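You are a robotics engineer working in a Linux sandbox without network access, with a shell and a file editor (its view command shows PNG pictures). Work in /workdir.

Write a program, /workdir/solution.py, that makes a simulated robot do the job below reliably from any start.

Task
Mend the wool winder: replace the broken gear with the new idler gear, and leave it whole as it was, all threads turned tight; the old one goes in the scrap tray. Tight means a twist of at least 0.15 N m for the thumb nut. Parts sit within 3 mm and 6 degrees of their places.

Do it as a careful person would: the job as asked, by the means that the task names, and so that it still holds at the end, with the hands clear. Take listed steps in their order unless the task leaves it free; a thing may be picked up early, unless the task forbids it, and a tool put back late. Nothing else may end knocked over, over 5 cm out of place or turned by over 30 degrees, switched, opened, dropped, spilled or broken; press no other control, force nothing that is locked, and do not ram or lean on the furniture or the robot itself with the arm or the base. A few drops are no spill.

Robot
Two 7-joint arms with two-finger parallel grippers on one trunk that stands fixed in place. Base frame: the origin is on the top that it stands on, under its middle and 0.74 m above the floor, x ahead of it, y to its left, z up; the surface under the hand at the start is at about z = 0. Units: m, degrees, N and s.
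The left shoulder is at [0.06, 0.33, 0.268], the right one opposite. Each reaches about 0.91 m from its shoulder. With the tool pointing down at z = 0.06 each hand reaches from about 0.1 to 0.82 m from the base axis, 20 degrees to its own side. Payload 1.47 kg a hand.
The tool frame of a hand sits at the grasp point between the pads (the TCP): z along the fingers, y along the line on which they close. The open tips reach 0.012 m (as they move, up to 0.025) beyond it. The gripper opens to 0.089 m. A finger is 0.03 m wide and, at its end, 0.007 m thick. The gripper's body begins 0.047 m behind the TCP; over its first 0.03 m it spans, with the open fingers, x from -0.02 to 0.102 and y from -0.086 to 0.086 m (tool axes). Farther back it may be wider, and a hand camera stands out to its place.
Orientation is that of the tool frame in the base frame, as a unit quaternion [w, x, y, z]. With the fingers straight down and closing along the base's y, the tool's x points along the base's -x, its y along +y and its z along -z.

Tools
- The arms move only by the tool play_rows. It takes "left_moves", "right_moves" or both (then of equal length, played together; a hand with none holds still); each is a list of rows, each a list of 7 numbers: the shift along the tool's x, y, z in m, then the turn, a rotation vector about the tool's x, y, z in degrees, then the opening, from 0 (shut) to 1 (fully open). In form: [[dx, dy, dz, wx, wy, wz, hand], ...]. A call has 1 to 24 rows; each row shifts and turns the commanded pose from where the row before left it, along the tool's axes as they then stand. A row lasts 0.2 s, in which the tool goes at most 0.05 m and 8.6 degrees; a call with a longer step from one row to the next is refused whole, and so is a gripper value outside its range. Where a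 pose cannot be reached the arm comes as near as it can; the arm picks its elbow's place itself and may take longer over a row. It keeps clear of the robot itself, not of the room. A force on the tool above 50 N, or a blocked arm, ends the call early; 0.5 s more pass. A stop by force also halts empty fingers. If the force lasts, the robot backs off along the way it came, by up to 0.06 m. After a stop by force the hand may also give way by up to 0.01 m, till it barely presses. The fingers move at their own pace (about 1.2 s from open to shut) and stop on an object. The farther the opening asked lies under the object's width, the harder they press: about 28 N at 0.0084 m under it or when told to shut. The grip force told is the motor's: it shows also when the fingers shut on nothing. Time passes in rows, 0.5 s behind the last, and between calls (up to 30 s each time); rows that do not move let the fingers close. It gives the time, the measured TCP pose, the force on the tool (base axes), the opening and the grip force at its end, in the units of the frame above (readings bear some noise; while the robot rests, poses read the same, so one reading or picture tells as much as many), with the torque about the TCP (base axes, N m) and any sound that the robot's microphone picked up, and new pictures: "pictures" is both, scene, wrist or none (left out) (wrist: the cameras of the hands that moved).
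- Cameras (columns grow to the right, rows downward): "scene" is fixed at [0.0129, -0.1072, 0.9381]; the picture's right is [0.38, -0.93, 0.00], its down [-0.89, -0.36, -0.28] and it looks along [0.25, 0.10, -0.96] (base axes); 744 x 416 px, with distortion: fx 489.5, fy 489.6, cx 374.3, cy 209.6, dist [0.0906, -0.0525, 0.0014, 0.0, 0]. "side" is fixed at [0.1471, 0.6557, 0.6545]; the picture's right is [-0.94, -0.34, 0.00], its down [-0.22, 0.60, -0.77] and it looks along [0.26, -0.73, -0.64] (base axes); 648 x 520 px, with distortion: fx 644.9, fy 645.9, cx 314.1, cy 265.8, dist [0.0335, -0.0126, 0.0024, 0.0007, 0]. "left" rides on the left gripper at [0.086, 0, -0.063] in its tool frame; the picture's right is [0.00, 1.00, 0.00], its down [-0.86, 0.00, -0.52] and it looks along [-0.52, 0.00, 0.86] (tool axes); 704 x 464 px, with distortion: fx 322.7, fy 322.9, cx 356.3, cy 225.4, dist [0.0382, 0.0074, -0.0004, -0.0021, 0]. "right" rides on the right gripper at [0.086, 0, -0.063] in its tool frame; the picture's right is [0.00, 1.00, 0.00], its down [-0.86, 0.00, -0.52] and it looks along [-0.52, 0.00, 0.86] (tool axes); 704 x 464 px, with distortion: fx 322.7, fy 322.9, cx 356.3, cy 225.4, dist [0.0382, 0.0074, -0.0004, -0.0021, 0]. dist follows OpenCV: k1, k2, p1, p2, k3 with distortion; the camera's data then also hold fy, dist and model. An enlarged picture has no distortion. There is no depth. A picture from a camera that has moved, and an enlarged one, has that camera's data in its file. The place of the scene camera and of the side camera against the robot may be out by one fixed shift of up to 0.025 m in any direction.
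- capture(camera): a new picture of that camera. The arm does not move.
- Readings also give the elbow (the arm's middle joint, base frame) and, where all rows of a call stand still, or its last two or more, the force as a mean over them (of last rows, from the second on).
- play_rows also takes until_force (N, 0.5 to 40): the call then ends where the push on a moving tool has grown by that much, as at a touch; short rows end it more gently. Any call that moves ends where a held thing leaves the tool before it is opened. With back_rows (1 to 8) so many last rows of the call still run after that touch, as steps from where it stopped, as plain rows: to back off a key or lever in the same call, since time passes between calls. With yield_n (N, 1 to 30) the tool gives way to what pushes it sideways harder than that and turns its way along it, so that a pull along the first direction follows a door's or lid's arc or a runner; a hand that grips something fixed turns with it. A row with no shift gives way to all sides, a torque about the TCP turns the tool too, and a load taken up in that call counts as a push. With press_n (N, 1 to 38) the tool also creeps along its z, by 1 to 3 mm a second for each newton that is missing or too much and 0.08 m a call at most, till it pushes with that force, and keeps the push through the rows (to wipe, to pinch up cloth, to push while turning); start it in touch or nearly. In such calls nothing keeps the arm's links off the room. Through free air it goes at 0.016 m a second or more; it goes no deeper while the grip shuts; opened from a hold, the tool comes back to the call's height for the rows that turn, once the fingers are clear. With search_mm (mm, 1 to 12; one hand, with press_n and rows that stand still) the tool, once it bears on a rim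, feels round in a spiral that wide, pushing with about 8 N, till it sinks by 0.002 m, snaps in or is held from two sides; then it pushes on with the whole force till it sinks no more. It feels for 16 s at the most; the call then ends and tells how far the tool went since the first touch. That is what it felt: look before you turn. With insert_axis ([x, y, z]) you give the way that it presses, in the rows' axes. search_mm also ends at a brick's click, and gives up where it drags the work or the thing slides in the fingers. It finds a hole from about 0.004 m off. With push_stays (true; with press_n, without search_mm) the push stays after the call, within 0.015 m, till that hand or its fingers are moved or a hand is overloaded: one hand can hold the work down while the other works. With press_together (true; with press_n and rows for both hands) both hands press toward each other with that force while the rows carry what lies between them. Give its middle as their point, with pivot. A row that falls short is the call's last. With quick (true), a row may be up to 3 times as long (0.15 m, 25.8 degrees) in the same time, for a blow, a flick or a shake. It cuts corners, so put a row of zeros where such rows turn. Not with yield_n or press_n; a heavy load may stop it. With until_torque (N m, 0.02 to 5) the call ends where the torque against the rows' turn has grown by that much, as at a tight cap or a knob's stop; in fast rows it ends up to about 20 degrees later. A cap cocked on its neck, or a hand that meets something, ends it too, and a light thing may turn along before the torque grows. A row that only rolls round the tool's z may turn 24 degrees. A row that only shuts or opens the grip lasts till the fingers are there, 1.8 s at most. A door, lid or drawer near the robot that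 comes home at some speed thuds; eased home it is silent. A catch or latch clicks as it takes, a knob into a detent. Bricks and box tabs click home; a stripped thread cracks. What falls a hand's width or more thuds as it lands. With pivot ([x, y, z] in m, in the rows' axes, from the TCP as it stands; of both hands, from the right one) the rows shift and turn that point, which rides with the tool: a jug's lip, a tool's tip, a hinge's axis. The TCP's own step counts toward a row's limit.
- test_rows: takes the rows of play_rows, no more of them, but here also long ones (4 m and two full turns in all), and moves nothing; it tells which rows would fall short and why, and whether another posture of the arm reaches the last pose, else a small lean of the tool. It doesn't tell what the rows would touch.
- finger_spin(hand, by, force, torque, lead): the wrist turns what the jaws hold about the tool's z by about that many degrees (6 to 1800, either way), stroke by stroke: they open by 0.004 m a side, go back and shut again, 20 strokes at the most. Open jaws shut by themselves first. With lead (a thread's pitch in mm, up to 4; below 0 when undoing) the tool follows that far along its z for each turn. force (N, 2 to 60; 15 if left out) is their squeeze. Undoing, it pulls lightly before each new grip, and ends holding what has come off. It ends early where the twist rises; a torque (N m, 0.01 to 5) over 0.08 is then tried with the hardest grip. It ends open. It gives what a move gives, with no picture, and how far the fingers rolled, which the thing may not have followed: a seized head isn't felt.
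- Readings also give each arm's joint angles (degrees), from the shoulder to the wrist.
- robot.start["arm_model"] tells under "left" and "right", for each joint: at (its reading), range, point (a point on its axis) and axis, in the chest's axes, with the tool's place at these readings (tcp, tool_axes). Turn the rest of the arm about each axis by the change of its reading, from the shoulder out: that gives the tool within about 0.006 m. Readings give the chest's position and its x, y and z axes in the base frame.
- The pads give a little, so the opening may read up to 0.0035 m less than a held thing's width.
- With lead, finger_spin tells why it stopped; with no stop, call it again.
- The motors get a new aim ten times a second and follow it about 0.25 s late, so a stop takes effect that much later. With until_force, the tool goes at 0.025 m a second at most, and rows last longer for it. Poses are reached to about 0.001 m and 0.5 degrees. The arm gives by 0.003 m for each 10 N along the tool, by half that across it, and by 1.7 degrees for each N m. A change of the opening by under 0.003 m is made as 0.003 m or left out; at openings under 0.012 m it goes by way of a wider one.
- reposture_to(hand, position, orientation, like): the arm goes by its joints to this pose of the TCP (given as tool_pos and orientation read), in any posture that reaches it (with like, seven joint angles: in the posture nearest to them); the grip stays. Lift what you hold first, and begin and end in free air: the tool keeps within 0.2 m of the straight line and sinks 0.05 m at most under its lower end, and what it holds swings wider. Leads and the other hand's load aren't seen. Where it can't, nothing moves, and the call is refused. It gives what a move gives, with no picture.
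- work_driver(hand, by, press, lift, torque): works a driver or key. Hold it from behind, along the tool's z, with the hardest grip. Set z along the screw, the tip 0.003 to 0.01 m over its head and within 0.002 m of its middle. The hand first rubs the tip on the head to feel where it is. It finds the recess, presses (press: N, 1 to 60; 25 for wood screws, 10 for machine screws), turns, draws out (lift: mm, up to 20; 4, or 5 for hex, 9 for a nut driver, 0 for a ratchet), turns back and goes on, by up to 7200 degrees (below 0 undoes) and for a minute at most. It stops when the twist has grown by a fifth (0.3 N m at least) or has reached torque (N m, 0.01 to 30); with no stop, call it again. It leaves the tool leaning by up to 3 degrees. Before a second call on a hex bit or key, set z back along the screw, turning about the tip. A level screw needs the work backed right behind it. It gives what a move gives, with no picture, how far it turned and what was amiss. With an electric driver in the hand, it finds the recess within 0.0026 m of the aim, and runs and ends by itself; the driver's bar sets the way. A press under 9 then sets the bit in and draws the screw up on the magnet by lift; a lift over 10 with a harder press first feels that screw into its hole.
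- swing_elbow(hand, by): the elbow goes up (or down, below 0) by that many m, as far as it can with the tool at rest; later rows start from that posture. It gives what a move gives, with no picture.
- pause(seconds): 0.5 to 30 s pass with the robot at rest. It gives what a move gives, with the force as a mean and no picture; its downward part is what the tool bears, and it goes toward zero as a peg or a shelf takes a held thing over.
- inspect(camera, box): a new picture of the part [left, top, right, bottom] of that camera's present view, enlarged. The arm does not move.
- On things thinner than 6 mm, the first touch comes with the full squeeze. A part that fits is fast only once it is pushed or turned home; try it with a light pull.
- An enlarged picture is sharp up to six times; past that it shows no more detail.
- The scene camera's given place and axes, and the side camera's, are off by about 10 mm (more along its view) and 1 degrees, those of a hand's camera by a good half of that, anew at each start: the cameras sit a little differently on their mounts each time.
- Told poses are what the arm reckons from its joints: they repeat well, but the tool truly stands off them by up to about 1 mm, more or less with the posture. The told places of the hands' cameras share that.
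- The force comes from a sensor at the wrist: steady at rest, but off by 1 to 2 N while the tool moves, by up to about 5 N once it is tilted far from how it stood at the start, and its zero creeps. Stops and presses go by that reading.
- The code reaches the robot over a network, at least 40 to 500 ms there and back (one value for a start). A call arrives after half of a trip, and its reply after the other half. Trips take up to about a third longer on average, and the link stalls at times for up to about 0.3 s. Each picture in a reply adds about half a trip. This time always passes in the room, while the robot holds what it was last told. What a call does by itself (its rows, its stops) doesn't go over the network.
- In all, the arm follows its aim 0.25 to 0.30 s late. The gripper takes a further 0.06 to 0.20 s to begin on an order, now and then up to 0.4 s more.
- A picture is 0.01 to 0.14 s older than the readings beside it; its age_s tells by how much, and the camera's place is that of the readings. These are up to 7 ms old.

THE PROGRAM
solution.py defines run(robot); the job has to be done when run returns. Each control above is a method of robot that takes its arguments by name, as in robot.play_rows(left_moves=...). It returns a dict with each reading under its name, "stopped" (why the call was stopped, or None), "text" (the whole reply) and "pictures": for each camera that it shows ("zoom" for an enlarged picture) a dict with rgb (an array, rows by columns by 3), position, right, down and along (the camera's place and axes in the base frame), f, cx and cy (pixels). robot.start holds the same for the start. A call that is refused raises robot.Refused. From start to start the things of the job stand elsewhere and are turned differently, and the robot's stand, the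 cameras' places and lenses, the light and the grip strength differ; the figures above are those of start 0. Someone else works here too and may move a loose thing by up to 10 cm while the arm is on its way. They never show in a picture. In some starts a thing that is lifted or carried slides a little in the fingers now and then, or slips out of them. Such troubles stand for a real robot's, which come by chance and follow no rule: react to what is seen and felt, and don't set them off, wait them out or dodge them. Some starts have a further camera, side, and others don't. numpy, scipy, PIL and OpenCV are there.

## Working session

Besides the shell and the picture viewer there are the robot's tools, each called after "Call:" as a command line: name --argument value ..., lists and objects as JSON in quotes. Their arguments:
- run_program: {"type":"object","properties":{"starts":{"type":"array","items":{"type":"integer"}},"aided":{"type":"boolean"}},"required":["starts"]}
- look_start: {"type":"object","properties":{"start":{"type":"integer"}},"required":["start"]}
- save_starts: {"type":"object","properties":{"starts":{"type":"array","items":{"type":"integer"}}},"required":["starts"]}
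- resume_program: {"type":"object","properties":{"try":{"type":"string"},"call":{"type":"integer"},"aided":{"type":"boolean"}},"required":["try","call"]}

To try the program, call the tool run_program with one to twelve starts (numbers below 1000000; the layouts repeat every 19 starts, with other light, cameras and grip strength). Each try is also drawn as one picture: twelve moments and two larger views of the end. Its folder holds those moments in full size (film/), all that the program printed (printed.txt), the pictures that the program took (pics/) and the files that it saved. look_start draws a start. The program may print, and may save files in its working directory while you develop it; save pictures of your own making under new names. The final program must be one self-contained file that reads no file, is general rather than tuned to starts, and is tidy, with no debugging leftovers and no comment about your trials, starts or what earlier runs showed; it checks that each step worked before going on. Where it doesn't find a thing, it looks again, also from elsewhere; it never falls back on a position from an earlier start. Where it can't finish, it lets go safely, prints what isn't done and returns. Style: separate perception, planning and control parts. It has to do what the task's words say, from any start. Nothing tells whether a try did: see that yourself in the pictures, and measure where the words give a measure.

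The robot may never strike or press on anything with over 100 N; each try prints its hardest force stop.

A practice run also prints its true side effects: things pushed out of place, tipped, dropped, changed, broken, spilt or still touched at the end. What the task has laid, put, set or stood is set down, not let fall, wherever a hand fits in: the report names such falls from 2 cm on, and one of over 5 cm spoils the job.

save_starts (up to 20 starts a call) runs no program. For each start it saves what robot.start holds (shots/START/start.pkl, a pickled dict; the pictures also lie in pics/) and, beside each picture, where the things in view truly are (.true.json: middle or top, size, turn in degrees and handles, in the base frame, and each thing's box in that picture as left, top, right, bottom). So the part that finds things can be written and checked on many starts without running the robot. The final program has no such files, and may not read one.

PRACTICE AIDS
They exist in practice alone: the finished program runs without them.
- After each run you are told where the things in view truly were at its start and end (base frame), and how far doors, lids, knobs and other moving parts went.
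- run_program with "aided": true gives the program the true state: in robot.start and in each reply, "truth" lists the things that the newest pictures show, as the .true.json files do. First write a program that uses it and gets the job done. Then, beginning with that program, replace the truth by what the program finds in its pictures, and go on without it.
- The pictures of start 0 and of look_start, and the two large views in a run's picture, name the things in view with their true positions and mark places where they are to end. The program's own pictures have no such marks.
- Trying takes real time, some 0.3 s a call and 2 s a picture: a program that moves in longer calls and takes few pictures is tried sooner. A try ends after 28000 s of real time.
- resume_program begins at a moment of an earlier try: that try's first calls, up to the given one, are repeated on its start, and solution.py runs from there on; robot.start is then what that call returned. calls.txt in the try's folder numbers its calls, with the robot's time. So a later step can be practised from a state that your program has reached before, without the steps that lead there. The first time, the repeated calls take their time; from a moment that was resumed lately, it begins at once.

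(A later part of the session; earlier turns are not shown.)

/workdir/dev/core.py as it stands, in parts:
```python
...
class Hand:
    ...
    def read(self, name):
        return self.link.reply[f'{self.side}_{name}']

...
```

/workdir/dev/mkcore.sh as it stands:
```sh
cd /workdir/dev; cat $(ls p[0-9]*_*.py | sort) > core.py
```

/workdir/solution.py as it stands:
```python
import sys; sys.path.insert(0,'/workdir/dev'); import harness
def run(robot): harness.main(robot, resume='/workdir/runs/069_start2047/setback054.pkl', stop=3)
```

```bash
cd /workdir; cut -c1-210 runs/071_start2047/log.txt | head -50; cat runs/071_start2047/printed.txt
```

```text
#55 91s _run_module_as_main/_run_code/back_off/let_go r (235.90 32.10 179.10 | -0.1 -0.1 -78.1) F [ 0.  -0.1 -0.2] Tz 0.000 w 0.0/22 j3 51 j7 -49
=== step 2 take off the crank call 55 real 4 cpu 0
    rank 46 of 54 ('r (251.83 33.71 362.01 | 0.0 22.0 -175.8) pen 0.0 str 0.0', '') 0.0s
#56 lay_aside/take/locate/find/overlook/approach/travel/reaches test_rows every row is in reach
#57 96s lay_aside/take/locate/find/overlook/approach/travel/go r (252.00 33.50 361.80 | -0.3 21.8 -175.8) F [ 0.4 -0.5  0. ] Tz 0.040 w 88.7/0 j3 54 j7 32
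#58 98s lay_aside/take/locate/find/overlook/approach/travel/raise_elbow r (251.90 33.70 362.40 | -0.3 21.9 -176.0) F [ 0.6 -0.2 -0.2] Tz 0.020 w 88.7/0 j3 19 j7 67
#59 lay_aside/take/locate/find/overlook/look capture right 
    cand crank [(255, 144, -165), (248, 142, -165), (373, -66, -75), (371, -65, -68)] 1.4s
#60 lay_aside/take/locate/find/spot/identify/look inspect right [199, 162, 346, 259]
    rec crank OK (258.71 131.47 29.84 | 115.3 -51.7 -157.8) d [   6.88  -11.39   29.84 -112.26   -3.02   56.14] score 0.78 n 218 tint 0.95 fits 73 2.5s mid [238.38 141.98  35.37] TRUE [241. 143.  36.] yaw 22.0 
    rank 121 of 148 ('r (221.46 150.82 64.20 | 9.4 14.8 132.3) pen 32.1 str 2.0', (-1, 15)) 0.1s
#61 lay_aside/take/pick_up/approach/travel/reaches test_rows every row is in reach
#62 110s lay_aside/take/pick_up/approach/travel/go r (228.60 156.10 123.10 | 9.4 15.1 132.3) F [0.4 0.  0. ] Tz -0.010 w 32.5/0 j3 26 j7 135
#63 110s lay_aside/take/pick_up/set_opening r (228.60 156.20 123.30 | 9.4 15.1 132.3) F [ 0.8  0.  -0.3] Tz -0.030 w 36.5/0 j3 26 j7 135
#64 lay_aside/take/pick_up/confirm/look inspect right [209, 137, 445, 293]
    rec crank OK (260.86 132.78 31.01 | 113.4 -51.1 -156.8) d [ 2.08  1.4   0.28  2.18  0.71 -0.53] score 0.79 n 223 tint 0.94 fits 17 0.5s mid [240.61 143.32  36.75] TRUE [241. 143.  36.] yaw 22.0 tilt 105
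#65 115s lay_aside/take/pick_up/grasp/come_down/go r (223.50 152.90 64.30 | 8.6 14.8 132.1) F [ 0.6  0.1 -0.1] Tz -0.020 w 36.5/0 j3 25 j7 138
#66 lay_aside/take/pick_up/grasp/between_fingers/look inspect right [133, 138, 498, 379]
    rec crank OK (261.30 133.09 30.87 | 116.1 -51.3 -157.9) d [ 0.5   0.24  0.62 -1.69 -0.43  1.03] score 0.74 n 205 tint 0.94 fits 17 0.5s mid [240.82 143.42  36.16] TRUE [241. 143.  36.] yaw 22.0 tilt 105
#67 117s lay_aside/take/pick_up/grasp/close_on/set_opening r (223.50 152.90 64.40 | 8.6 14.8 132.1) F [ 0.5  0.  -0.1] Tz -0.030 w 15.6/28 j3 25 j7 138
#68 118s lay_aside/take/pick_up/grasp/lift r (223.30 152.30 79.60 | 8.4 14.8 132.1) F [ 0.5 -0.2 -0.8] Tz -0.010 w 15.6/28 j3 25 j7 137
    rank 566 of 960 ('r (362.35 -233.24 51.59 | 0.7 0.1 131.0) pen 15.7 str 0.0', '') 0.3s
#69 lay_aside/set_down/approach/travel/reaches test_rows every row is in reach
#70 125s lay_aside/set_down/approach/travel/go r (360.60 -233.80 90.80 | 0.8 0.1 131.0) F [-0.4 -0.2 -0.3] Tz 0.010 w 15.6/28 j3 -8 j7 70
#71 127s lay_aside/set_down/lower r (360.50 -233.50 63.70 | 0.8 -0.0 131.0) F [-0.1 -0.1 -0.4] Tz 0.010 w 15.6/28 j3 -8 j7 70
#72 130s lay_aside/set_down/lower/feel_down r (361.30 -233.40 51.30 | 0.8 0.1 131.0) F [-0.6 -0.3  0.3] Tz 0.000 w 15.6/28 j3 -8 j7 69 TOUCH
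#73 131s lay_aside/set_down/lower/let_go r (361.30 -233.40 51.20 | 0.8 0.1 131.0) F [-0.8 -0.4 -0.3] Tz 0.010 w 24.3/0 j3 -8 j7 69
    MOVED crank [0.376, -0.236, 0.019] 40.0 -> [0.372, -0.241, 0.01] 37.0 90
#74 134s lay_aside/set_down/lower/let_go r (361.90 -233.20 111.20 | 0.8 0.1 131.0) F [-0.3  0.1 -0.5] Tz 0.010 w 24.3/0 j3 -7 j7 70
#75 lay_aside/set_down/confirm/look inspect right [207, 104, 441, 259]
    rec crank OK (393.80 -247.32 10.80 | 89.5 5.9 -142.2) d [ -3.98  -4.89  -0.1   32.48 -39.13  -2.67] score 0.82 n 214 tint 0.74 fits 48 1.6s mid [ 371.34 -240.38    9.59] TRUE [ 372. -241.   10.] yaw 37.0 ti
#76 _run_module_as_main/_run_code capture scene 
```

View /workdir/runs/071_start2047/film.png

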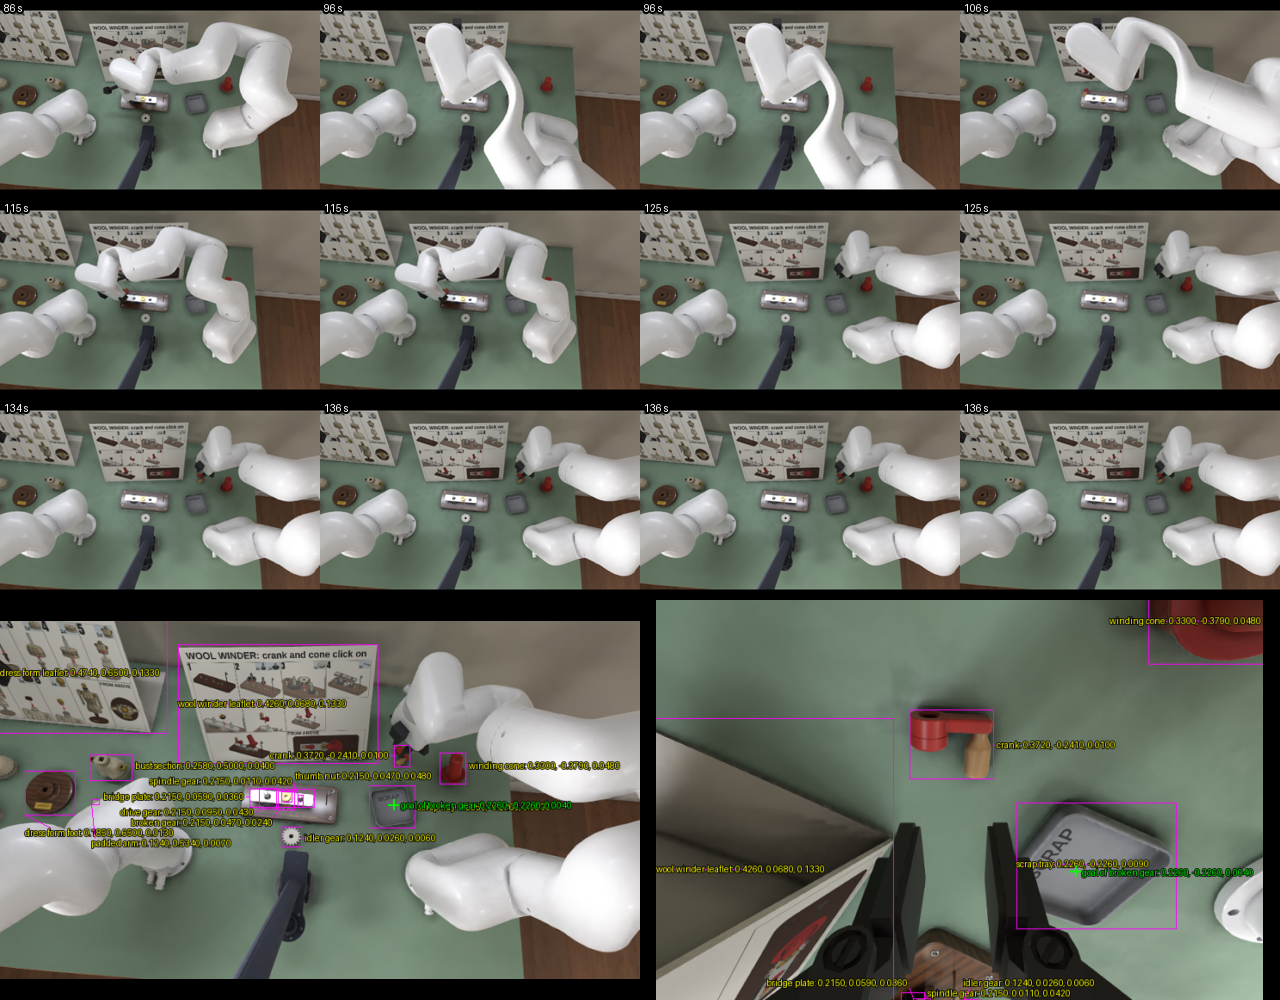

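```bash
cd /workdir; sh dev/mkcore.sh; cp dev/core.py solution.py; cp dev/core.py dev/sol072.py; python3 -c "import ast;ast.parse(open('solution.py').read())"; grep -n "open(\|pickle\|imwrite\|truth" solution.py | head
```

```text
(no output)
```

Call:
run_program --starts '[1058,1059,1060,1061,1062,1063,1064,1065,1066,1067,1068,1069]'

```text
start 1058: the program ran to its end; ended at 660 s after 342 calls; force stops 0; side effects: none; picture: runs/072_start1058/film.png
truly, at the start (base frame, m): drive gear middle [0.365, 0.045, 0.043], turned -90.0 degrees; spindle gear middle [0.365, -0.039, 0.042], turned -90.0 degrees; idler gear middle [0.185, 0.271, 0.006], turned -157.0 degrees; bridge plate middle [0.365, 0.009, 0.036], turned -90.0 degrees; thumb nut middle [0.365, -0.003, 0.048], turned -90.0 degrees; crank middle [0.365, 0.058, 0.077], turned -90.0 degrees; winding cone middle [0.365, -0.043, 0.104], turned -90.0 degrees; broken gear middle [0.365, -0.003, 0.024], turned -90.0 degrees; dish top [0.331, -0.212, 0.004], turned -84.0 degrees; wool winder leaflet middle [0.575, -0.129, 0.133], turned -96.0 degrees; scrap tray middle [0.331, -0.212, 0.009], turned -84.0 degrees; finial middle [0.355, 0.34, 0.015], turned 180.0 degrees; padded arm middle [0.272, 0.404, 0.007], turned -93.0 degrees; bust section middle [0.408, 0.45, 0.04], turned -100.0 degrees
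truly, at the end (base frame, m): drive gear middle [0.365, 0.045, 0.043], turned -91.0 degrees; spindle gear middle [0.365, -0.039, 0.042], turned -91.0 degrees; idler gear middle [0.365, -0.003, 0.024], turned -90.0 degrees; bridge plate middle [0.366, 0.009, 0.036], turned -90.0 degrees; thumb nut middle [0.365, -0.003, 0.047], turned -22.0 degrees; crank middle [0.365, 0.058, 0.077], turned -91.0 degrees; winding cone middle [0.365, -0.043, 0.104], turned -91.0 degrees; broken gear middle [0.331, -0.212, 0.01], turned 135.0 degrees; dish top [0.331, -0.212, 0.004], turned -84.0 degrees; padded arm middle [0.274, 0.484, 0.007], turned -86.0 degrees; bust section middle [0.408, 0.45, 0.04], turned -100.0 degrees; dress form foot middle [0.335, 0.6, 0.013], turned -90.0 degrees; padded arm middle [0.272, 0.404, 0.007], turned -93.0 degrees; finial middle [0.355, 0.34, 0.015], turned 180.0 degrees
Setback: the bridge plate was moved.
The winder is mended, and the broken gear is in the scrap tray.

start 1059: the program ran to its end; ended at 664 s after 321 calls; force stops 0; side effects: none; picture: runs/072_start1059/film.png
truly, at the start (base frame, m): drive gear middle [0.215, 0.095, 0.043], turned -90.0 degrees; idler gear middle [0.124, 0.026, 0.006], turned 90.0 degrees; bridge plate middle [0.215, 0.059, 0.036], turned -90.0 degrees; thumb nut middle [0.215, 0.047, 0.048], turned -90.0 degrees; crank middle [0.215, 0.109, 0.077], turned -90.0 degrees; winding cone middle [0.215, 0.007, 0.104], turned -90.0 degrees; broken gear middle [0.215, 0.047, 0.024], turned -90.0 degrees; dish top [0.227, -0.226, 0.004], turned -75.0 degrees; wool winder leaflet middle [0.426, 0.068, 0.133], turned -83.0 degrees; scrap tray middle [0.227, -0.226, 0.009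], turned -75.0 degrees; finial middle [0.205, 0.39, 0.015], turned -180.0 degrees; bust section middle [0.258, 0.5, 0.04], turned -100.0 degrees
truly, at the end (base frame, m): drive gear middle [0.215, 0.095, 0.043], turned -91.0 degrees; idler gear middle [0.215, 0.047, 0.024], turned -10.0 degrees; bridge plate middle [0.216, 0.059, 0.036], turned -90.0 degrees; thumb nut middle [0.215, 0.047, 0.047], turned -21.0 degrees; crank middle [0.215, 0.108, 0.077], turned -90.0 degrees; winding cone middle [0.215, 0.007, 0.104], turned -90.0 degrees; broken gear middle [0.229, -0.226, 0.01], turned -150.0 degrees; dish top [0.227, -0.226, 0.004], turned -75.0 degrees; bust section middle [0.258, 0.5, 0.04], turned -100.0 degrees; dress form leaflet middle [0.474, 0.65, 0.133], turned -90.0 degrees; finial middle [0.205, 0.39, 0.015], turned -180.0 degrees; padded arm middle [0.123, 0.534, 0.007], turned -86.0 degrees; dress form foot middle [0.185, 0.65, 0.013], turned -90.0 degrees; padded arm middle [0.122, 0.454, 0.007], turned -93.0 degrees
Setback: the new gear was moved.
The winder is mended, and the broken gear is in the scrap tray.

start 1060: the program ran to its end; ended at 648 s after 315 calls; force stops 0; side effects: none; picture: runs/072_start1060/film.png
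truly, at the start (base frame, m): drive gear middle [0.315, 0.095, 0.043], turned -90.0 degrees; idler gear middle [0.192, 0.154, 0.006], turned 76.0 degrees; bridge plate middle [0.315, 0.059, 0.036], turned -90.0 degrees; thumb nut middle [0.315, 0.047, 0.048], turned -90.0 degrees; crank middle [0.315, 0.108, 0.077], turned -90.0 degrees; winding cone middle [0.315, 0.007, 0.104], turned -90.0 degrees; broken gear middle [0.315, 0.047, 0.024], turned -90.0 degrees; dish top [0.198, -0.135, 0.004], turned -123.0 degrees; wool winder leaflet middle [0.542, 0.083, 0.133], turned -91.0 degrees; finial middle [0.305, 0.39, 0.015], turned 180.0 degrees; scrap tray middle [0.198, -0.135, 0.009], turned -123.0 degrees; bust section middle [0.358, 0.5, 0.04], turned -100.0 degrees; padded arm middle [0.222, 0.454, 0.007], turned -93.0 degrees
truly, at the end (base frame, m): drive gear middle [0.315, 0.095, 0.043], turned -90.0 degrees; idler gear middle [0.315, 0.047, 0.024], turned 109.0 degrees; bridge plate middle [0.315, 0.059, 0.036], turned -90.0 degrees; thumb nut middle [0.315, 0.047, 0.047], turned 137.0 degrees; crank middle [0.315, 0.108, 0.077], turned -90.0 degrees; winding cone middle [0.315, 0.007, 0.104], turned -91.0 degrees; broken gear middle [0.196, -0.133, 0.01], turned -165.0 degrees; dish top [0.198, -0.135, 0.004], turned -123.0 degrees; bust section middle [0.358, 0.5, 0.04], turned -100.0 degrees; padded arm middle [0.224, 0.534, 0.007], turned -86.0 degrees; padded arm middle [0.222, 0.454, 0.007], turned -93.0 degrees; finial middle [0.305, 0.39, 0.015], turned 180.0 degrees; dress form foot middle [0.285, 0.65, 0.013], turned -90.0 degrees
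The winder is mended, and the broken gear is in the scrap tray.

start 1061: the program ran to its end; ended at 784 s after 399 calls; force stops 0; side effects: none; picture: runs/072_start1061/film.png
truly, at the start (base frame, m): drive gear middle [0.365, 0.045, 0.043], turned -90.0 degrees; idler gear middle [0.087, 0.125, 0.006], turned -125.0 degrees; bridge plate middle [0.365, 0.009, 0.036], turned -90.0 degrees; thumb nut middle [0.365, -0.003, 0.048], turned -90.0 degrees; crank middle [0.365, 0.058, 0.077], turned -90.0 degrees; winding cone middle [0.365, -0.043, 0.104], turned -90.0 degrees; broken gear middle [0.365, -0.003, 0.024], turned -90.0 degrees; dish top [0.269, -0.151, 0.004], turned -76.0 degrees; wool winder leaflet middle [0.565, -0.085, 0.133], turned -100.0 degrees; scrap tray middle [0.269, -0.151, 0.009], turned -76.0 degrees; finial middle [0.355, 0.34, 0.015], turned 180.0 degrees; padded arm middle [0.272, 0.404, 0.007], turned -93.0 degrees; bust section middle [0.408, 0.45, 0.04], turned -100.0 degrees
truly, at the end (base frame, m): drive gear middle [0.365, 0.045, 0.043], turned -91.0 degrees; spindle gear middle [0.365, -0.039, 0.042], turned -91.0 degrees; idler gear middle [0.365, -0.003, 0.024], turned -69.0 degrees; bridge plate middle [0.365, 0.009, 0.036], turned -90.0 degrees; thumb nut middle [0.365, -0.003, 0.047], turned -38.0 degrees; crank middle [0.365, 0.058, 0.077], turned -91.0 degrees; winding cone middle [0.365, -0.043, 0.104], turned -90.0 degrees; broken gear middle [0.268, -0.151, 0.01], turned -120.0 degrees; dish top [0.269, -0.151, 0.004], turned -76.0 degrees; padded arm middle [0.274, 0.484, 0.007], turned -86.0 degrees; bust section middle [0.408, 0.45, 0.04], turned -100.0 degrees; dress form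 foot middle [0.335, 0.6, 0.013], turned -90.0 degrees; padded arm middle [0.272, 0.404, 0.007], turned -93.0 degrees; finial middle [0.355, 0.34, 0.015], turned 180.0 degrees; waist section middle [0.265, 0.73, 0.013], turned -105.0 degrees
The winder is mended, and the broken gear is in the scrap tray.

start 1062: the program ran to its end; ended at 639 s after 311 calls; force stops 0; side effects: none; picture: runs/072_start1062/film.png
truly, at the start (base frame, m): drive gear middle [0.365, 0.045, 0.043], turned -90.0 degrees; spindle gear middle [0.365, -0.039, 0.042], turned -90.0 degrees; idler gear middle [0.207, 0.064, 0.006], turned -148.0 degrees; bridge plate middle [0.365, 0.009, 0.036], turned -90.0 degrees; thumb nut middle [0.365, -0.003, 0.048], turned -90.0 degrees; crank middle [0.365, 0.059, 0.077], turned -90.0 degrees; winding cone middle [0.365, -0.043, 0.104], turned -90.0 degrees; broken gear middle [0.365, -0.003, 0.024], turned -90.0 degrees; dish top [0.244, -0.138, 0.004], turned -96.0 degrees; wool winder leaflet middle [0.579, 0.1, 0.133], turned -90.0 degrees; finial middle [0.355, 0.34, 0.015], turned -180.0 degrees; scrap tray middle [0.244, -0.138, 0.009], turned -96.0 degrees; padded arm middle [0.272, 0.404, 0.007], turned -93.0 degrees; bust section middle [0.408, 0.45, 0.04], turned -100.0 degrees
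truly, at the end (base frame, m): drive gear middle [0.365, 0.045, 0.043], turned -91.0 degrees; spindle gear middle [0.365, -0.039, 0.042], turned -90.0 degrees; idler gear middle [0.365, -0.003, 0.024], turned -130.0 degrees; bridge plate middle [0.365, 0.009, 0.036], turned -90.0 degrees; thumb nut middle [0.365, -0.003, 0.047], turned 53.0 degrees; crank middle [0.365, 0.058, 0.077], turned -91.0 degrees; winding cone middle [0.365, -0.043, 0.104], turned -90.0 degrees; broken gear middle [0.244, -0.137, 0.01], turned -150.0 degrees; dish top [0.244, -0.138, 0.004], turned -96.0 degrees; padded arm middle [0.273, 0.484, 0.007], turned -86.0 degrees; bust section middle [0.408, 0.45, 0.04], turned -100.0 degrees; dress form foot middle [0.335, 0.6, 0.013], turned -90.0 degrees; padded arm middle [0.272, 0.404, 0.007], turned -93.0 degrees; finial middle [0.355, 0.34, 0.015], turned -180.0 degrees; waist section middle [0.265, 0.73, 0.013], turned -105.0 degrees
The winder is mended, and the broken gear is in the scrap tray.

start 1063: the program ran to its end; ended at 650 s after 311 calls; force stops 0; side effects: none; picture: runs/072_start1063/film.png
truly, at the start (base frame, m): drive gear middle [0.365, 0.045, 0.043], turned -90.0 degrees; spindle gear middle [0.365, -0.039, 0.042], turned -90.0 degrees; idler gear middle [0.243, 0.202, 0.006], turned 37.0 degrees; bridge plate middle [0.365, 0.009, 0.036], turned -90.0 degrees; thumb nut middle [0.365, -0.003, 0.048], turned -90.0 degrees; crank middle [0.365, 0.058, 0.077], turned -90.0 degrees; winding cone middle [0.365, -0.043, 0.104], turned -90.0 degrees; broken gear middle [0.365, -0.003, 0.024], turned -90.0 degrees; dish top [0.248, -0.189, 0.004], turned -75.0 degrees; wool winder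 leaflet middle [0.537, -0.086, 0.133], turned -87.0 degrees; scrap tray middle [0.248, -0.189, 0.009], turned -75.0 degrees; finial middle [0.355, 0.34, 0.015], turned 180.0 degrees; padded arm middle [0.272, 0.404, 0.007], turned -93.0 degrees
truly, at the end (base frame, m): drive gear middle [0.365, 0.045, 0.043], turned -91.0 degrees; spindle gear middle [0.365, -0.039, 0.042], turned -90.0 degrees; idler gear middle [0.365, -0.003, 0.024], turned 90.0 degrees; bridge plate middle [0.365, 0.008, 0.036], turned -90.0 degrees; thumb nut middle [0.365, -0.003, 0.047], turned -7.0 degrees; crank middle [0.365, 0.058, 0.077], turned -90.0 degrees; winding cone middle [0.365, -0.043, 0.104], turned -90.0 degrees; broken gear middle [0.248, -0.189, 0.01], turned -121.0 degrees; dish top [0.248, -0.189, 0.004], turned -75.0 degrees; padded arm middle [0.274, 0.484, 0.007], turned -86.0 degrees; bust section middle [0.408, 0.45, 0.04], turned -100.0 degrees; dress form foot middle [0.335, 0.6, 0.013], turned -90.0 degrees; padded arm middle [0.272, 0.404, 0.007], turned -93.0 degrees; finial middle [0.355, 0.34, 0.015], turned 180.0 degrees; waist section middle [0.265, 0.73, 0.013], turned -105.0 degrees
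The winder is mended, and the broken gear is in the scrap tray.

start 1064: the program ran to its end; ended at 659 s after 328 calls; force stops 0; side effects: none; picture: runs/072_start1064/film.png
truly, at the start (base frame, m): drive gear middle [0.365, 0.045, 0.043], turned -90.0 degrees; spindle gear middle [0.365, -0.039, 0.042], turned -90.0 degrees; idler gear middle [0.249, 0.238, 0.006], turned 18.0 degrees; bridge plate middle [0.365, 0.009, 0.036], turned -90.0 degrees; thumb nut middle [0.365, -0.003, 0.048], turned -90.0 degrees; crank middle [0.365, 0.059, 0.077], turned -90.0 degrees; winding cone middle [0.365, -0.043, 0.104], turned -90.0 degrees; broken gear middle [0.365, -0.003, 0.024], turned -90.0 degrees; dish top [0.225, -0.19, 0.004], turned -75.0 degrees; wool winder leaflet middle [0.567, 0.053, 0.133], turned -104.0 degrees; finial middle [0.355, 0.34, 0.015], turned -180.0 degrees; scrap tray middle [0.225, -0.19, 0.009], turned -75.0 degrees; padded arm middle [0.272, 0.404, 0.007], turned -93.0 degrees; bust section middle [0.408, 0.45, 0.04], turned -100.0 degrees
truly, at the end (base frame, m): drive gear middle [0.365, 0.045, 0.043], turned -91.0 degrees; spindle gear middle [0.365, -0.039, 0.042], turned -90.0 degrees; idler gear middle [0.365, -0.003, 0.024], turned 30.0 degrees; bridge plate middle [0.365, 0.009, 0.036], turned -90.0 degrees; thumb nut middle [0.365, -0.003, 0.047], turned 20.0 degrees; crank middle [0.365, 0.058, 0.077], turned -91.0 degrees; winding cone middle [0.365, -0.043, 0.104], turned -90.0 degrees; broken gear middle [0.224, -0.19, 0.01], turned -119.0 degrees; dish top [0.225, -0.19, 0.004], turned -75.0 degrees; padded arm middle [0.273, 0.484, 0.007], turned -86.0 degrees; bust section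 middle [0.408, 0.45, 0.04], turned -100.0 degrees; dress form foot middle [0.335, 0.6, 0.013], turned -90.0 degrees; padded arm middle [0.272, 0.404, 0.007], turned -93.0 degrees; finial middle [0.355, 0.34, 0.015], turned -180.0 degrees; waist section middle [0.265, 0.73, 0.013], turned -105.0 degrees
Setback: the crank didn't meet the surface where it should.
Setback: the thumb nut was moved.
The winder is mended, and the broken gear is in the scrap tray.

start 1065: the program ran to its end; ended at 668 s after 317 calls; force stops 0; side effects: none; picture: runs/072_start1065/film.png
truly, at the start (base frame, m): drive gear middle [0.315, 0.095, 0.043], turned -90.0 degrees; idler gear middle [0.226, 0.13, 0.006], turned 143.0 degrees; bridge plate middle [0.315, 0.059, 0.036], turned -90.0 degrees; thumb nut middle [0.315, 0.047, 0.048], turned -90.0 degrees; crank middle [0.315, 0.108, 0.077], turned -90.0 degrees; winding cone middle [0.315, 0.007, 0.104], turned -90.0 degrees; broken gear middle [0.315, 0.047, 0.024], turned -90.0 degrees; dish top [0.295, -0.158, 0.004], turned -56.0 degrees; scrap tray middle [0.295, -0.158, 0.009], turned -56.0 degrees; wool winder leaflet middle [0.56, 0.047, 0.133], turned -85.0 degrees; finial middle [0.305, 0.39, 0.015], turned 180.0 degrees
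truly, at the end (base frame, m): drive gear middle [0.315, 0.095, 0.043], turned -90.0 degrees; idler gear middle [0.315, 0.047, 0.024], turned -130.0 degrees; bridge plate middle [0.316, 0.059, 0.036], turned -90.0 degrees; thumb nut middle [0.315, 0.047, 0.047], turned 117.0 degrees; crank middle [0.315, 0.108, 0.077], turned -90.0 degrees; winding cone middle [0.315, 0.007, 0.104], turned -90.0 degrees; broken gear middle [0.294, -0.159, 0.01], turned 165.0 degrees; dish top [0.295, -0.158, 0.004], turned -56.0 degrees; bust section middle [0.358, 0.5, 0.04], turned -100.0 degrees; padded arm middle [0.224, 0.534, 0.007], turned -86.0 degrees; padded arm middle [0.222, 0.454, 0.007], turned -93.0 degrees; finial middle [0.305, 0.39, 0.015], turned 180.0 degrees; dress form foot middle [0.285, 0.65, 0.013], turned -90.0 degrees
The winder is mended, and the broken gear is in the scrap tray.

start 1066: the program ran to its end; ended at 667 s after 307 calls; force stops 0; side effects: none; picture: runs/072_start1066/film.png
truly, at the start (base frame, m): drive gear middle [0.365, -0.005, 0.043], turned -90.0 degrees; spindle gear middle [0.365, -0.089, 0.042], turned -90.0 degrees; idler gear middle [0.441, 0.041, 0.006], turned -99.0 degrees; bridge plate middle [0.365, -0.041, 0.036], turned -90.0 degrees; thumb nut middle [0.365, -0.053, 0.048], turned -90.0 degrees; crank middle [0.365, 0.008, 0.077], turned -90.0 degrees; winding cone middle [0.365, -0.093, 0.104], turned -90.0 degrees; broken gear middle [0.365, -0.053, 0.024], turned -90.0 degrees; dish top [0.37, -0.308, 0.004], turned -58.0 degrees; scrap tray middle [0.37, -0.308, 0.009], turned -58.0 degrees; wool winder leaflet middle [0.617, -0.079, 0.133], turned -94.0 degrees
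truly, at the end (base frame, m): drive gear middle [0.365, -0.005, 0.043], turned -91.0 degrees; spindle gear middle [0.365, -0.089, 0.042], turned -91.0 degrees; idler gear middle [0.365, -0.053, 0.024], turned 150.0 degrees; bridge plate middle [0.365, -0.04, 0.036], turned -90.0 degrees; thumb nut middle [0.365, -0.053, 0.047], turned 16.0 degrees; crank middle [0.365, 0.009, 0.077], turned -91.0 degrees; winding cone middle [0.365, -0.093, 0.104], turned -91.0 degrees; broken gear middle [0.372, -0.309, 0.01], turned 165.0 degrees; dish top [0.37, -0.308, 0.004], turned -58.0 degrees; dress form foot middle [0.335, 0.55, 0.013], turned -90.0 degrees; padded arm middle [0.273, 0.434, 0.007], turned -86.0 degrees; bust section middle [0.408, 0.4, 0.04], turned -100.0 degrees; waist section middle [0.265, 0.68, 0.013], turned -105.0 degrees; padded arm middle [0.272, 0.354, 0.007], turned -93.0 degrees; hip section middle [0.385, 0.69, 0.023], turned -78.0 degrees; square pole middle [0.395, 0.8, 0.12], turned -90.0 degrees
The winder is mended, and the broken gear is in the scrap tray.

start 1067: the program ran to its end; ended at 684 s after 321 calls; force stops 0; side effects: none; picture: runs/072_start1067/film.png
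truly, at the start (base frame, m): drive gear middle [0.265, -0.055, 0.043], turned -90.0 degrees; spindle gear middle [0.265, -0.139, 0.042], turned -90.0 degrees; idler gear middle [0.212, 0.091, 0.006], turned 32.0 degrees; bridge plate middle [0.265, -0.091, 0.036], turned -90.0 degrees; thumb nut middle [0.265, -0.103, 0.048], turned -90.0 degrees; crank middle [0.265, -0.041, 0.077], turned -90.0 degrees; winding cone middle [0.265, -0.143, 0.104], turned -90.0 degrees; broken gear middle [0.265, -0.103, 0.024], turned -90.0 degrees; dish top [0.234, -0.363, 0.004], turned -88.0 degrees; wool winder leaflet middle [0.456, 0.0, 0.133], turned -80.0 degrees; scrap tray middle [0.234, -0.363, 0.009], turned -88.0 degrees; finial middle [0.255, 0.24, 0.015], turned -180.0 degrees
truly, at the end (base frame, m): drive gear middle [0.265, -0.055, 0.043], turned -91.0 degrees; spindle gear middle [0.265, -0.139, 0.042], turned -90.0 degrees; idler gear middle [0.265, -0.103, 0.024], turned 50.0 degrees; bridge plate middle [0.265, -0.091, 0.036], turned -90.0 degrees; thumb nut middle [0.265, -0.103, 0.047], turned 80.0 degrees; crank middle [0.265, -0.042, 0.077], turned -90.0 degrees; winding cone middle [0.265, -0.143, 0.104], turned -91.0 degrees; broken gear middle [0.235, -0.363, 0.01], turned 151.0 degrees; dish top [0.234, -0.363, 0.004], turned -88.0 degrees; dress form leaflet middle [0.524, 0.5, 0.133], turned -90.0 degrees; bust section middle [0.308, 0.35, 0.04], turned -100.0 degrees; scrap tray middle [0.234, -0.363, 0.009], turned -88.0 degrees
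The winder is mended, and the broken gear is in the scrap tray.

start 1068: the program ran to its end; ended at 685 s after 332 calls; force stops 0; side effects: none; picture: runs/072_start1068/film.png
truly, at the start (base frame, m): drive gear middle [0.265, -0.055, 0.043], turned -90.0 degrees; spindle gear middle [0.265, -0.139, 0.042], turned -90.0 degrees; idler gear middle [0.07, 0.084, 0.006], turned 139.0 degrees; bridge plate middle [0.265, -0.091, 0.036], turned -90.0 degrees; thumb nut middle [0.265, -0.103, 0.048], turned -90.0 degrees; crank middle [0.265, -0.042, 0.077], turned -90.0 degrees; winding cone middle [0.265, -0.143, 0.104], turned -90.0 degrees; broken gear middle [0.265, -0.103, 0.024], turned -90.0 degrees; dish top [0.201, -0.347, 0.004], turned -56.0 degrees; scrap tray middle [0.201, -0.347, 0.009], turned -56.0 degrees; wool winder leaflet middle [0.468, -0.05, 0.133], turned -102.0 degrees
truly, at the end (base frame, m): drive gear middle [0.265, -0.055, 0.043], turned -91.0 degrees; spindle gear middle [0.265, -0.139, 0.042], turned -91.0 degrees; idler gear middle [0.265, -0.103, 0.024], turned 90.0 degrees; bridge plate middle [0.266, -0.09, 0.036], turned -90.0 degrees; thumb nut middle [0.265, -0.103, 0.047], turned 88.0 degrees; crank middle [0.265, -0.041, 0.077], turned -90.0 degrees; winding cone middle [0.265, -0.143, 0.104], turned -91.0 degrees; broken gear middle [0.2, -0.348, 0.01], turned 180.0 degrees; dish top [0.201, -0.347, 0.004], turned -56.0 degrees; square pole middle [0.295, 0.75, 0.12], turned -90.0 degrees; hip section middle [0.285, 0.64, 0.023], turned -78.0 degrees; dress form leaflet middle [0.524, 0.5, 0.133], turned -90.0 degrees; bust section middle [0.308, 0.35, 0.04], turned -100.0 degrees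; waist section middle [0.165, 0.63, 0.013], turned -105.0 degrees; padded arm middle [0.173, 0.384, 0.007], turned -86.0 degrees; scrap tray middle [0.201, -0.347, 0.009], turned -56.0 degrees
The winder is mended, and the broken gear is in the scrap tray.

start 1069: the program ran to its end; ended at 632 s after 311 calls; force stops 0; side effects: none; picture: runs/072_start1069/film.png
truly, at the start (base frame, m): drive gear middle [0.265, 0.045, 0.043], turned -90.0 degrees; idler gear middle [0.278, 0.18, 0.006], turned -167.0 degrees; bridge plate middle [0.265, 0.009, 0.036], turned -90.0 degrees; thumb nut middle [0.265, -0.003, 0.048], turned -90.0 degrees; crank middle [0.265, 0.059, 0.077], turned -90.0 degrees; winding cone middle [0.265, -0.043, 0.104], turned -90.0 degrees; broken gear middle [0.265, -0.003, 0.024], turned -90.0 degrees; dish top [0.162, -0.181, 0.004], turned -117.0 degrees; wool winder leaflet middle [0.484, -0.014, 0.133], turned -96.0 degrees; finial middle [0.255, 0.34, 0.015], turned -180.0 degrees; scrap tray middle [0.162, -0.181, 0.009], turned -117.0 degrees; bust section middle [0.308, 0.45, 0.04], turned -100.0 degrees
truly, at the end (base frame, m): drive gear middle [0.265, 0.045, 0.043], turned -89.0 degrees; idler gear middle [0.265, -0.003, 0.024], turned -130.0 degrees; bridge plate middle [0.266, 0.008, 0.036], turned -90.0 degrees; thumb nut middle [0.265, -0.003, 0.047], turned 127.0 degrees; crank middle [0.265, 0.058, 0.077], turned -90.0 degrees; winding cone middle [0.265, -0.043, 0.104], turned -91.0 degrees; broken gear middle [0.164, -0.183, 0.01], turned -120.0 degrees; dish top [0.162, -0.181, 0.004], turned -117.0 degrees; bust section middle [0.308, 0.45, 0.04], turned -100.0 degrees; dress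 form foot middle [0.235, 0.6, 0.013], turned -90.0 degrees; dress form leaflet middle [0.524, 0.6, 0.133], turned -90.0 degrees; finial middle [0.255, 0.34, 0.015], turned -180.0 degrees; hip section middle [0.285, 0.74, 0.023], turned -78.0 degrees
The winder is mended, and the broken gear is in the scrap tray.
```

View /workdir/runs/072_start1064/film.png

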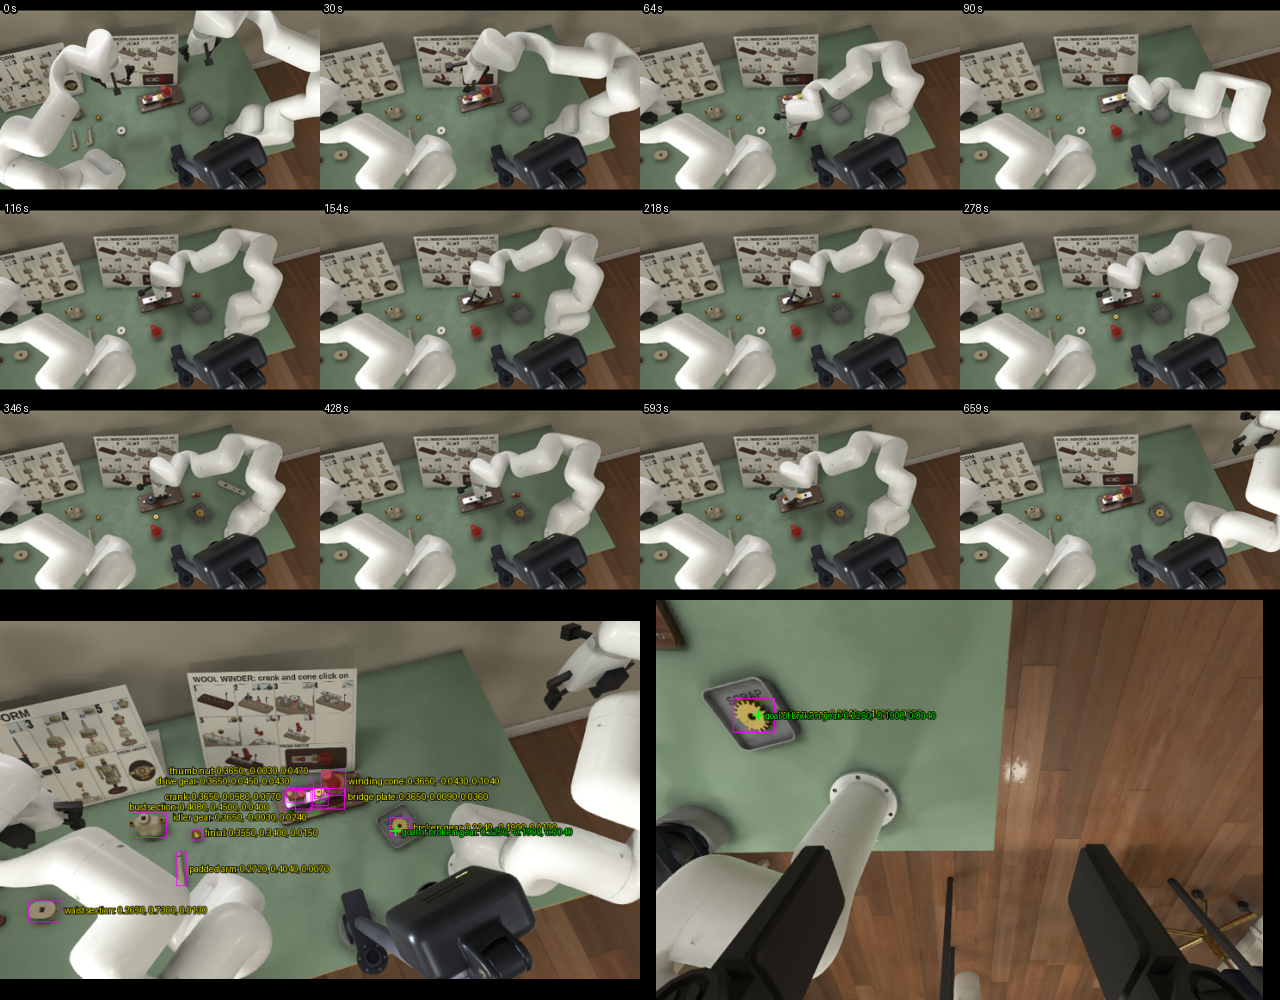

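```bash
cd /workdir; ls runs/072_start1064; ls runs/072_start1064/pics | head -70 | tr '\n' ' '; echo; grep -n "meet the surface" -B32 -A25 solution.py; sed -n 40,75p runs/072_start1064/calls.txt | tr '\n' ';'
```

```text
calls.txt
film
film.png
pics
printed.txt
solution.py
000_left.json 000_left.png 000_right.json 000_right.png 000_scene.json 000_scene.png 000_side.json 000_side.png 008_right.json 008_right.png 012_right.json 012_right.png 015_right.json 015_right.png 019_right.json 019_right.png 022_right.json 022_right.png 027_right.json 027_right.png 028_zoom.json 028_zoom.png 029_zoom.json 029_zoom.png 030_zoom.json 030_zoom.png 031_zoom.json 031_zoom.png 037_right.json 037_right.png 038_zoom.json 038_zoom.png 042_zoom.json 042_zoom.png 055_zoom.json 055_zoom.png 059_zoom.json 059_zoom.png 073_zoom.json 073_zoom.png 082_zoom.json 082_zoom.png 086_zoom.json 086_zoom.png 161_zoom.json 161_zoom.png 164_zoom.json 164_zoom.png 176_zoom.json 176_zoom.png 179_zoom.json 179_zoom.png 187_zoom.json 187_zoom.png 196_zoom.json 196_zoom.png 197_zoom.json 197_zoom.png 200_zoom.json 200_zoom.png 202_zoom.json 202_zoom.png 208_zoom.json 208_zoom.png 209_zoom.json 209_zoom.png 217_zoom.json 217_zoom.png 221_zoom.json 221_zoom.png 
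2049-                if isinstance(way, Grasp):
2050-                    return self.grasp(hand, part, tool, way)
2051-                self.drag(hand, part, tool, way)
2052-        raise Setback(f"the {part.name} can't be got hold of")
2053-
2054-    def grasp(self, hand, part, tool, grasp):
2055-        T, exact = part.pose, tool_for(part, part.pose, grasp)
2056-        self.come_down(hand, tool if exact is None else exact)
2057-        part.lose()
2058-        hand.close_on(part, grasp.pinch, self.crew.between_fingers(hand, part, T))
2059-        if not hand.lift(0.015, force=15):
2060-            raise Setback(f'the {part.name} is caught')
2061-        part.snags.clear()
2062-        return hand
2063-
2064-    def drag(self, hand, part, tool, shift):
2065-        """Press the shut fingertips lightly on the part, and draw it along."""
2066-        part.lose()
2067-        hand.set_opening(0)
2068-        hand.go(backed(tool, 0.012), step=0.005, until_force=4)
2069-        if hand.feel_down(tool[2, 3], beyond=0.008) > -0.006:
2070-            hand.play(hand.rows_by(-UP * 0.0015) + hand.rows_by(shift, 0.004), until_force=12)
2071-        hand.let_go()
2072-
2073-    # ---- putting down
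2074-
2075-    def lower(self, hand, height, leeway=0.012):
2076-        """Lower the held part until it touches, as it should with the tool at about that height, and let go."""
2077-        part = hand.load
2078-        hand.play(hand.rows_by(UP * (height + 0.012 - hand.tool[2, 3]), 0.005), until_force=4)
2079-        if not -0.012 < hand.feel_down(height, beyond=0.014) < leeway:
2080-            self.bench.bad_spots.append(flat(hand.tool @ hand.hold))
2081:            raise Setback(f"the {part.name} didn't meet the surface where it should")
2082-        hand.let_go()
2083-
2084-    def set_down(self, hand):
2085-        """Put the held part on a free spot of the bench, and look how it lies there."""
2086-        part = hand.load
2087-        tool = self.crew.approach(spot_choices(self.bench, hand, self.crew.worker), 0.04, 'a free spot').pose
2088-        self.lower(hand, tool[2, 3] - min(0.0, part.shape.bottom(tool @ hand.hold)))
2089-        T = tool @ hand.hold
2090-        self.crew.confirm(hand, part, raised(T, -part.shape.bottom(T)))
2091-
2092-    def lay_aside(self, part):
2093-        self.set_down(self.take(part))
2094-        self.crew.locate(part)
2095-
2096-    def scrap(self, gear):
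2097-        if not self.is_scrapped(gear):
2098-            self.put_in_tray(self.take_upright(gear))
2099-            if not self.is_scrapped(gear):
2100-                raise Setback("the broken gear isn't seen in the tray")
2101-
2102-    def is_scrapped(self, gear):
2103-        if gear.seated or any(hand.load for hand in self.crew.hands):
2104-            return False
2105-        self.crew.locate(self.bench.tray)
2106-        self.crew.locate(gear)
40 58.4 s play_rows;41 60.3 s play_rows;42 63.2 s play_rows;43 64.4 s play_rows;44 67.7 s play_rows;45 67.8 s inspect;46 68.1 s test_rows;47 71.1 s play_rows;48 71.2 s inspect;49 75.5 s play_rows;50 77.0 s play_rows;51 78.8 s play_rows;52 81.0 s test_rows;53 83.1 s play_rows;54 84.3 s play_rows;55 85.4 s play_rows;56 86.5 s play_rows;57 87.6 s play_rows;58 90.0 s play_rows;59 90.1 s inspect;60 93.4 s test_rows;61 96.3 s play_rows;62 98.1 s play_rows;63 101.0 s play_rows;64 102.5 s play_rows;65 105.7 s play_rows;66 105.8 s inspect;67 108.0 s test_rows;68 111.8 s play_rows;69 111.9 s inspect;70 116.2 s play_rows;71 117.9 s play_rows;72 124.1 s play_rows;73 125.4 s play_rows;74 126.2 s play_rows;75 128.4 s play_rows;
```

```bash
cd /workdir; cat dev/mont.py; ls runs/072_start1064/pics/*.png | wc -l; ls runs/072_start1064/pics/*.png | sed 's/.*\///' | tr '\n' ' '; echo; awk '$1>=46 && $1<=100' runs/072_start1064/calls.txt | tr '\n' ';'; grep -n "def feel_down" -A22 solution.py; grep -n "def back_off" -B22 -A25 solution.py
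```

```text
import cv2,numpy as np,sys
def mont(files,out,cols=3,w=660,labels=None):
    ims=[]
    for i,f in enumerate(files):
        im=cv2.imread(f) if isinstance(f,str) else f
        if im is None: im=np.zeros((100,100,3),np.uint8)
        h=int(im.shape[0]*w/im.shape[1]); im=cv2.resize(im,(w,h),interpolation=cv2.INTER_AREA if w<im.shape[1] else cv2.INTER_CUBIC)
        l=labels[i] if labels else (f if isinstance(f,str) else str(i))
        cv2.putText(im,l[-40:],(4,14),0,0.45,(0,255,255),1)
        ims.append(im)
    H=max(i.shape[0] for i in ims)
    ims=[np.pad(i,((0,H-i.shape[0]),(0,0),(0,0))) for i in ims]
    while len(ims)%cols: ims.append(np.zeros_like(ims[0]))
    cv2.imwrite(out,np.vstack([np.hstack(ims[i:i+cols]) for i in range(0,len(ims),cols)]))
if __name__=='__main__':
    mont(sys.argv[4:],sys.argv[1],int(sys.argv[2]),int(sys.argv[3]))
62
000_left.png 000_right.png 000_scene.png 000_side.png 008_right.png 012_right.png 015_right.png 019_right.png 022_right.png 027_right.png 028_zoom.png 029_zoom.png 030_zoom.png 031_zoom.png 037_right.png 038_zoom.png 042_zoom.png 055_zoom.png 059_zoom.png 073_zoom.png 082_zoom.png 086_zoom.png 161_zoom.png 164_zoom.png 176_zoom.png 179_zoom.png 187_zoom.png 196_zoom.png 197_zoom.png 200_zoom.png 202_zoom.png 208_zoom.png 209_zoom.png 217_zoom.png 221_zoom.png 223_zoom.png 228_zoom.png 229_zoom.png 236_zoom.png 239_zoom.png 241_zoom.png 247_right.png 248_zoom.png 249_zoom.png 252_zoom.png 254_zoom.png 259_zoom.png 260_zoom.png 312_zoom.png 315_zoom.png 317_zoom.png 322_zoom.png 323_zoom.png 339_zoom.png 342_zoom.png 344_zoom.png 349_zoom.png 350_zoom.png 367_zoom.png 370_right.png 371_zoom.png 372_zoom.png 
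46 68.1 s test_rows;47 71.1 s play_rows;48 71.2 s inspect;49 75.5 s play_rows;50 77.0 s play_rows;51 78.8 s play_rows;52 81.0 s test_rows;53 83.1 s play_rows;54 84.3 s play_rows;55 85.4 s play_rows;56 86.5 s play_rows;57 87.6 s play_rows;58 90.0 s play_rows;59 90.1 s inspect;60 93.4 s test_rows;61 96.3 s play_rows;62 98.1 s play_rows;63 101.0 s play_rows;64 102.5 s play_rows;65 105.7 s play_rows;66 105.8 s inspect;67 108.0 s test_rows;68 111.8 s play_rows;69 111.9 s inspect;70 116.2 s play_rows;71 117.9 s play_rows;72 124.1 s play_rows;73 125.4 s play_rows;74 126.2 s play_rows;75 128.4 s play_rows;76 134.4 s play_rows;77 135.8 s play_rows;78 136.6 s play_rows;79 138.6 s play_rows;80 144.3 s play_rows;81 145.8 s play_rows;82 146.6 s play_rows;83 148.8 s play_rows;84 154.4 s play_rows;85 155.8 s play_rows;86 156.6 s play_rows;87 158.6 s play_rows;88 164.6 s play_rows;89 165.9 s play_rows;90 166.7 s play_rows;91 169.0 s play_rows;92 174.9 s play_rows;93 176.3 s play_rows;94 177.2 s play_rows;95 179.4 s play_rows;96 185.8 s play_rows;97 187.2 s play_rows;98 188.0 s play_rows;99 190.2 s play_rows;100 196.2 s play_rows;1481:    def feel_down(self, height, beyond=0.005):
1482-        """Sink until the tool meets something, or so far beyond the height; gives how far above that it ends."""
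1483-        for _ in range(3):
1484-            self.play(self.rows_by(UP * (height - beyond - self.tool[2, 3]), 0.0012), until_force=3.5)
1485-            if self.tool[2, 3] < height + 0.002:
1486-                break
1487-        return self.tool[2, 3] - height
1488-
1489-    def relax(self):
1490-        """Move until the tool bears next to no force."""
1491-        for _ in range(4):
1492-            give = self.wrench[:3] / STIFFNESS
1493-            if np.linalg.norm(give) < 0.0008:
1494-                break
1495-            self.play(self.rows_by(give) + self.still())
1496-
1497-    def reposture(self, goal):
1498-        """Rise, and go to a high pose with the elbow up and the wrist unwound."""
1499-        self.play(self.rows_by(UP * max(0.0, CLEAR_HEIGHT - self.tool[2, 3])))
1500-        x, y, z, w = Rotation.from_matrix(goal[:3, :3]).as_quat()
1501-        like = [-self.outward * self._bearing(goal), -25, 0, 115, 0, 95, self.outward * self.wrist_turn(goal)]
1502-        self.link.act('reposture_to', hand=self.side, position=goal[:3, 3].tolist(), orientation=[w, x, y, z],
1503-                      like=like)
1938-
1939-    def steps(self):
1940-        cone, crank, nut, plate, broken, new = self.bench.parts
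1941-        return ([('look over the bench', self.crew.survey)]
1942-                + [(f'take off the {part.name}', partial(self.lay_aside, part)) for part in (cone, crank, nut, plate)]
1943-                + [('put the broken gear in the scrap tray', partial(self.scrap, broken))]
1944-                + [(f'fit the {part.name}', partial(self.fit, part)) for part in (new, plate, nut, crank, cone)]
1945-                + [('see that the broken gear is still in the tray', partial(self.check_scrap, broken)),
1946-                   ('take the hands away', self.withdraw)])
1947-
1948-    def attempt(self, step):
1949-        """Do a step, trying again after setbacks, every other time with a new grasp; tell whether it got done."""
1950-        for count in range(TRIES):
1951-            try:
1952-                if count:
1953-                    self.back_off(empty_handed=count % 2 == 0)
1954-                step()
1955-                return True
1956-            except (Setback, ValueError, cv2.error) as setback:
1957-                print(f'Setback: {setback}.')
1958-        return False
1959-
1960:    def back_off(self, empty_handed):
1961-        """Get the hands up and away from the work; a part that doesn't come along is left where it is."""
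1962-        for hand in self.crew.hands:
1963-            if hand.tool[2, 3] < 0.16 and not (hand.load and hand.lift(0.04, force=8)):
1964-                hand.let_go()
1965-            if hand.load:
1966-                self.crew.sight_load(hand)
1967-                if empty_handed:
1968-                    self.set_down(hand)
1969-
1970-    def withdraw(self):
1971-        for hand in self.crew.hands:
1972-            self.crew.park(hand)
1973-
1974-    def give_up(self):
1975-        """Put down what is held, if need be on the spot, and take the hands away."""
1976-        if not self.attempt(partial(self.back_off, empty_handed=True)):
1977-            for hand in self.crew.hands:
1978-                if hand.load:
1979-                    height = hand.tool[2, 3] - hand.load.shape.bottom(hand.tool @ hand.hold)
1980-                    self.attempt(partial(self.lower, hand, height, leeway=np.inf))
1981-        self.attempt(self.withdraw)
1982-
1983-    # ---- taking hold
1984-
1985-    def take(self, part):
```

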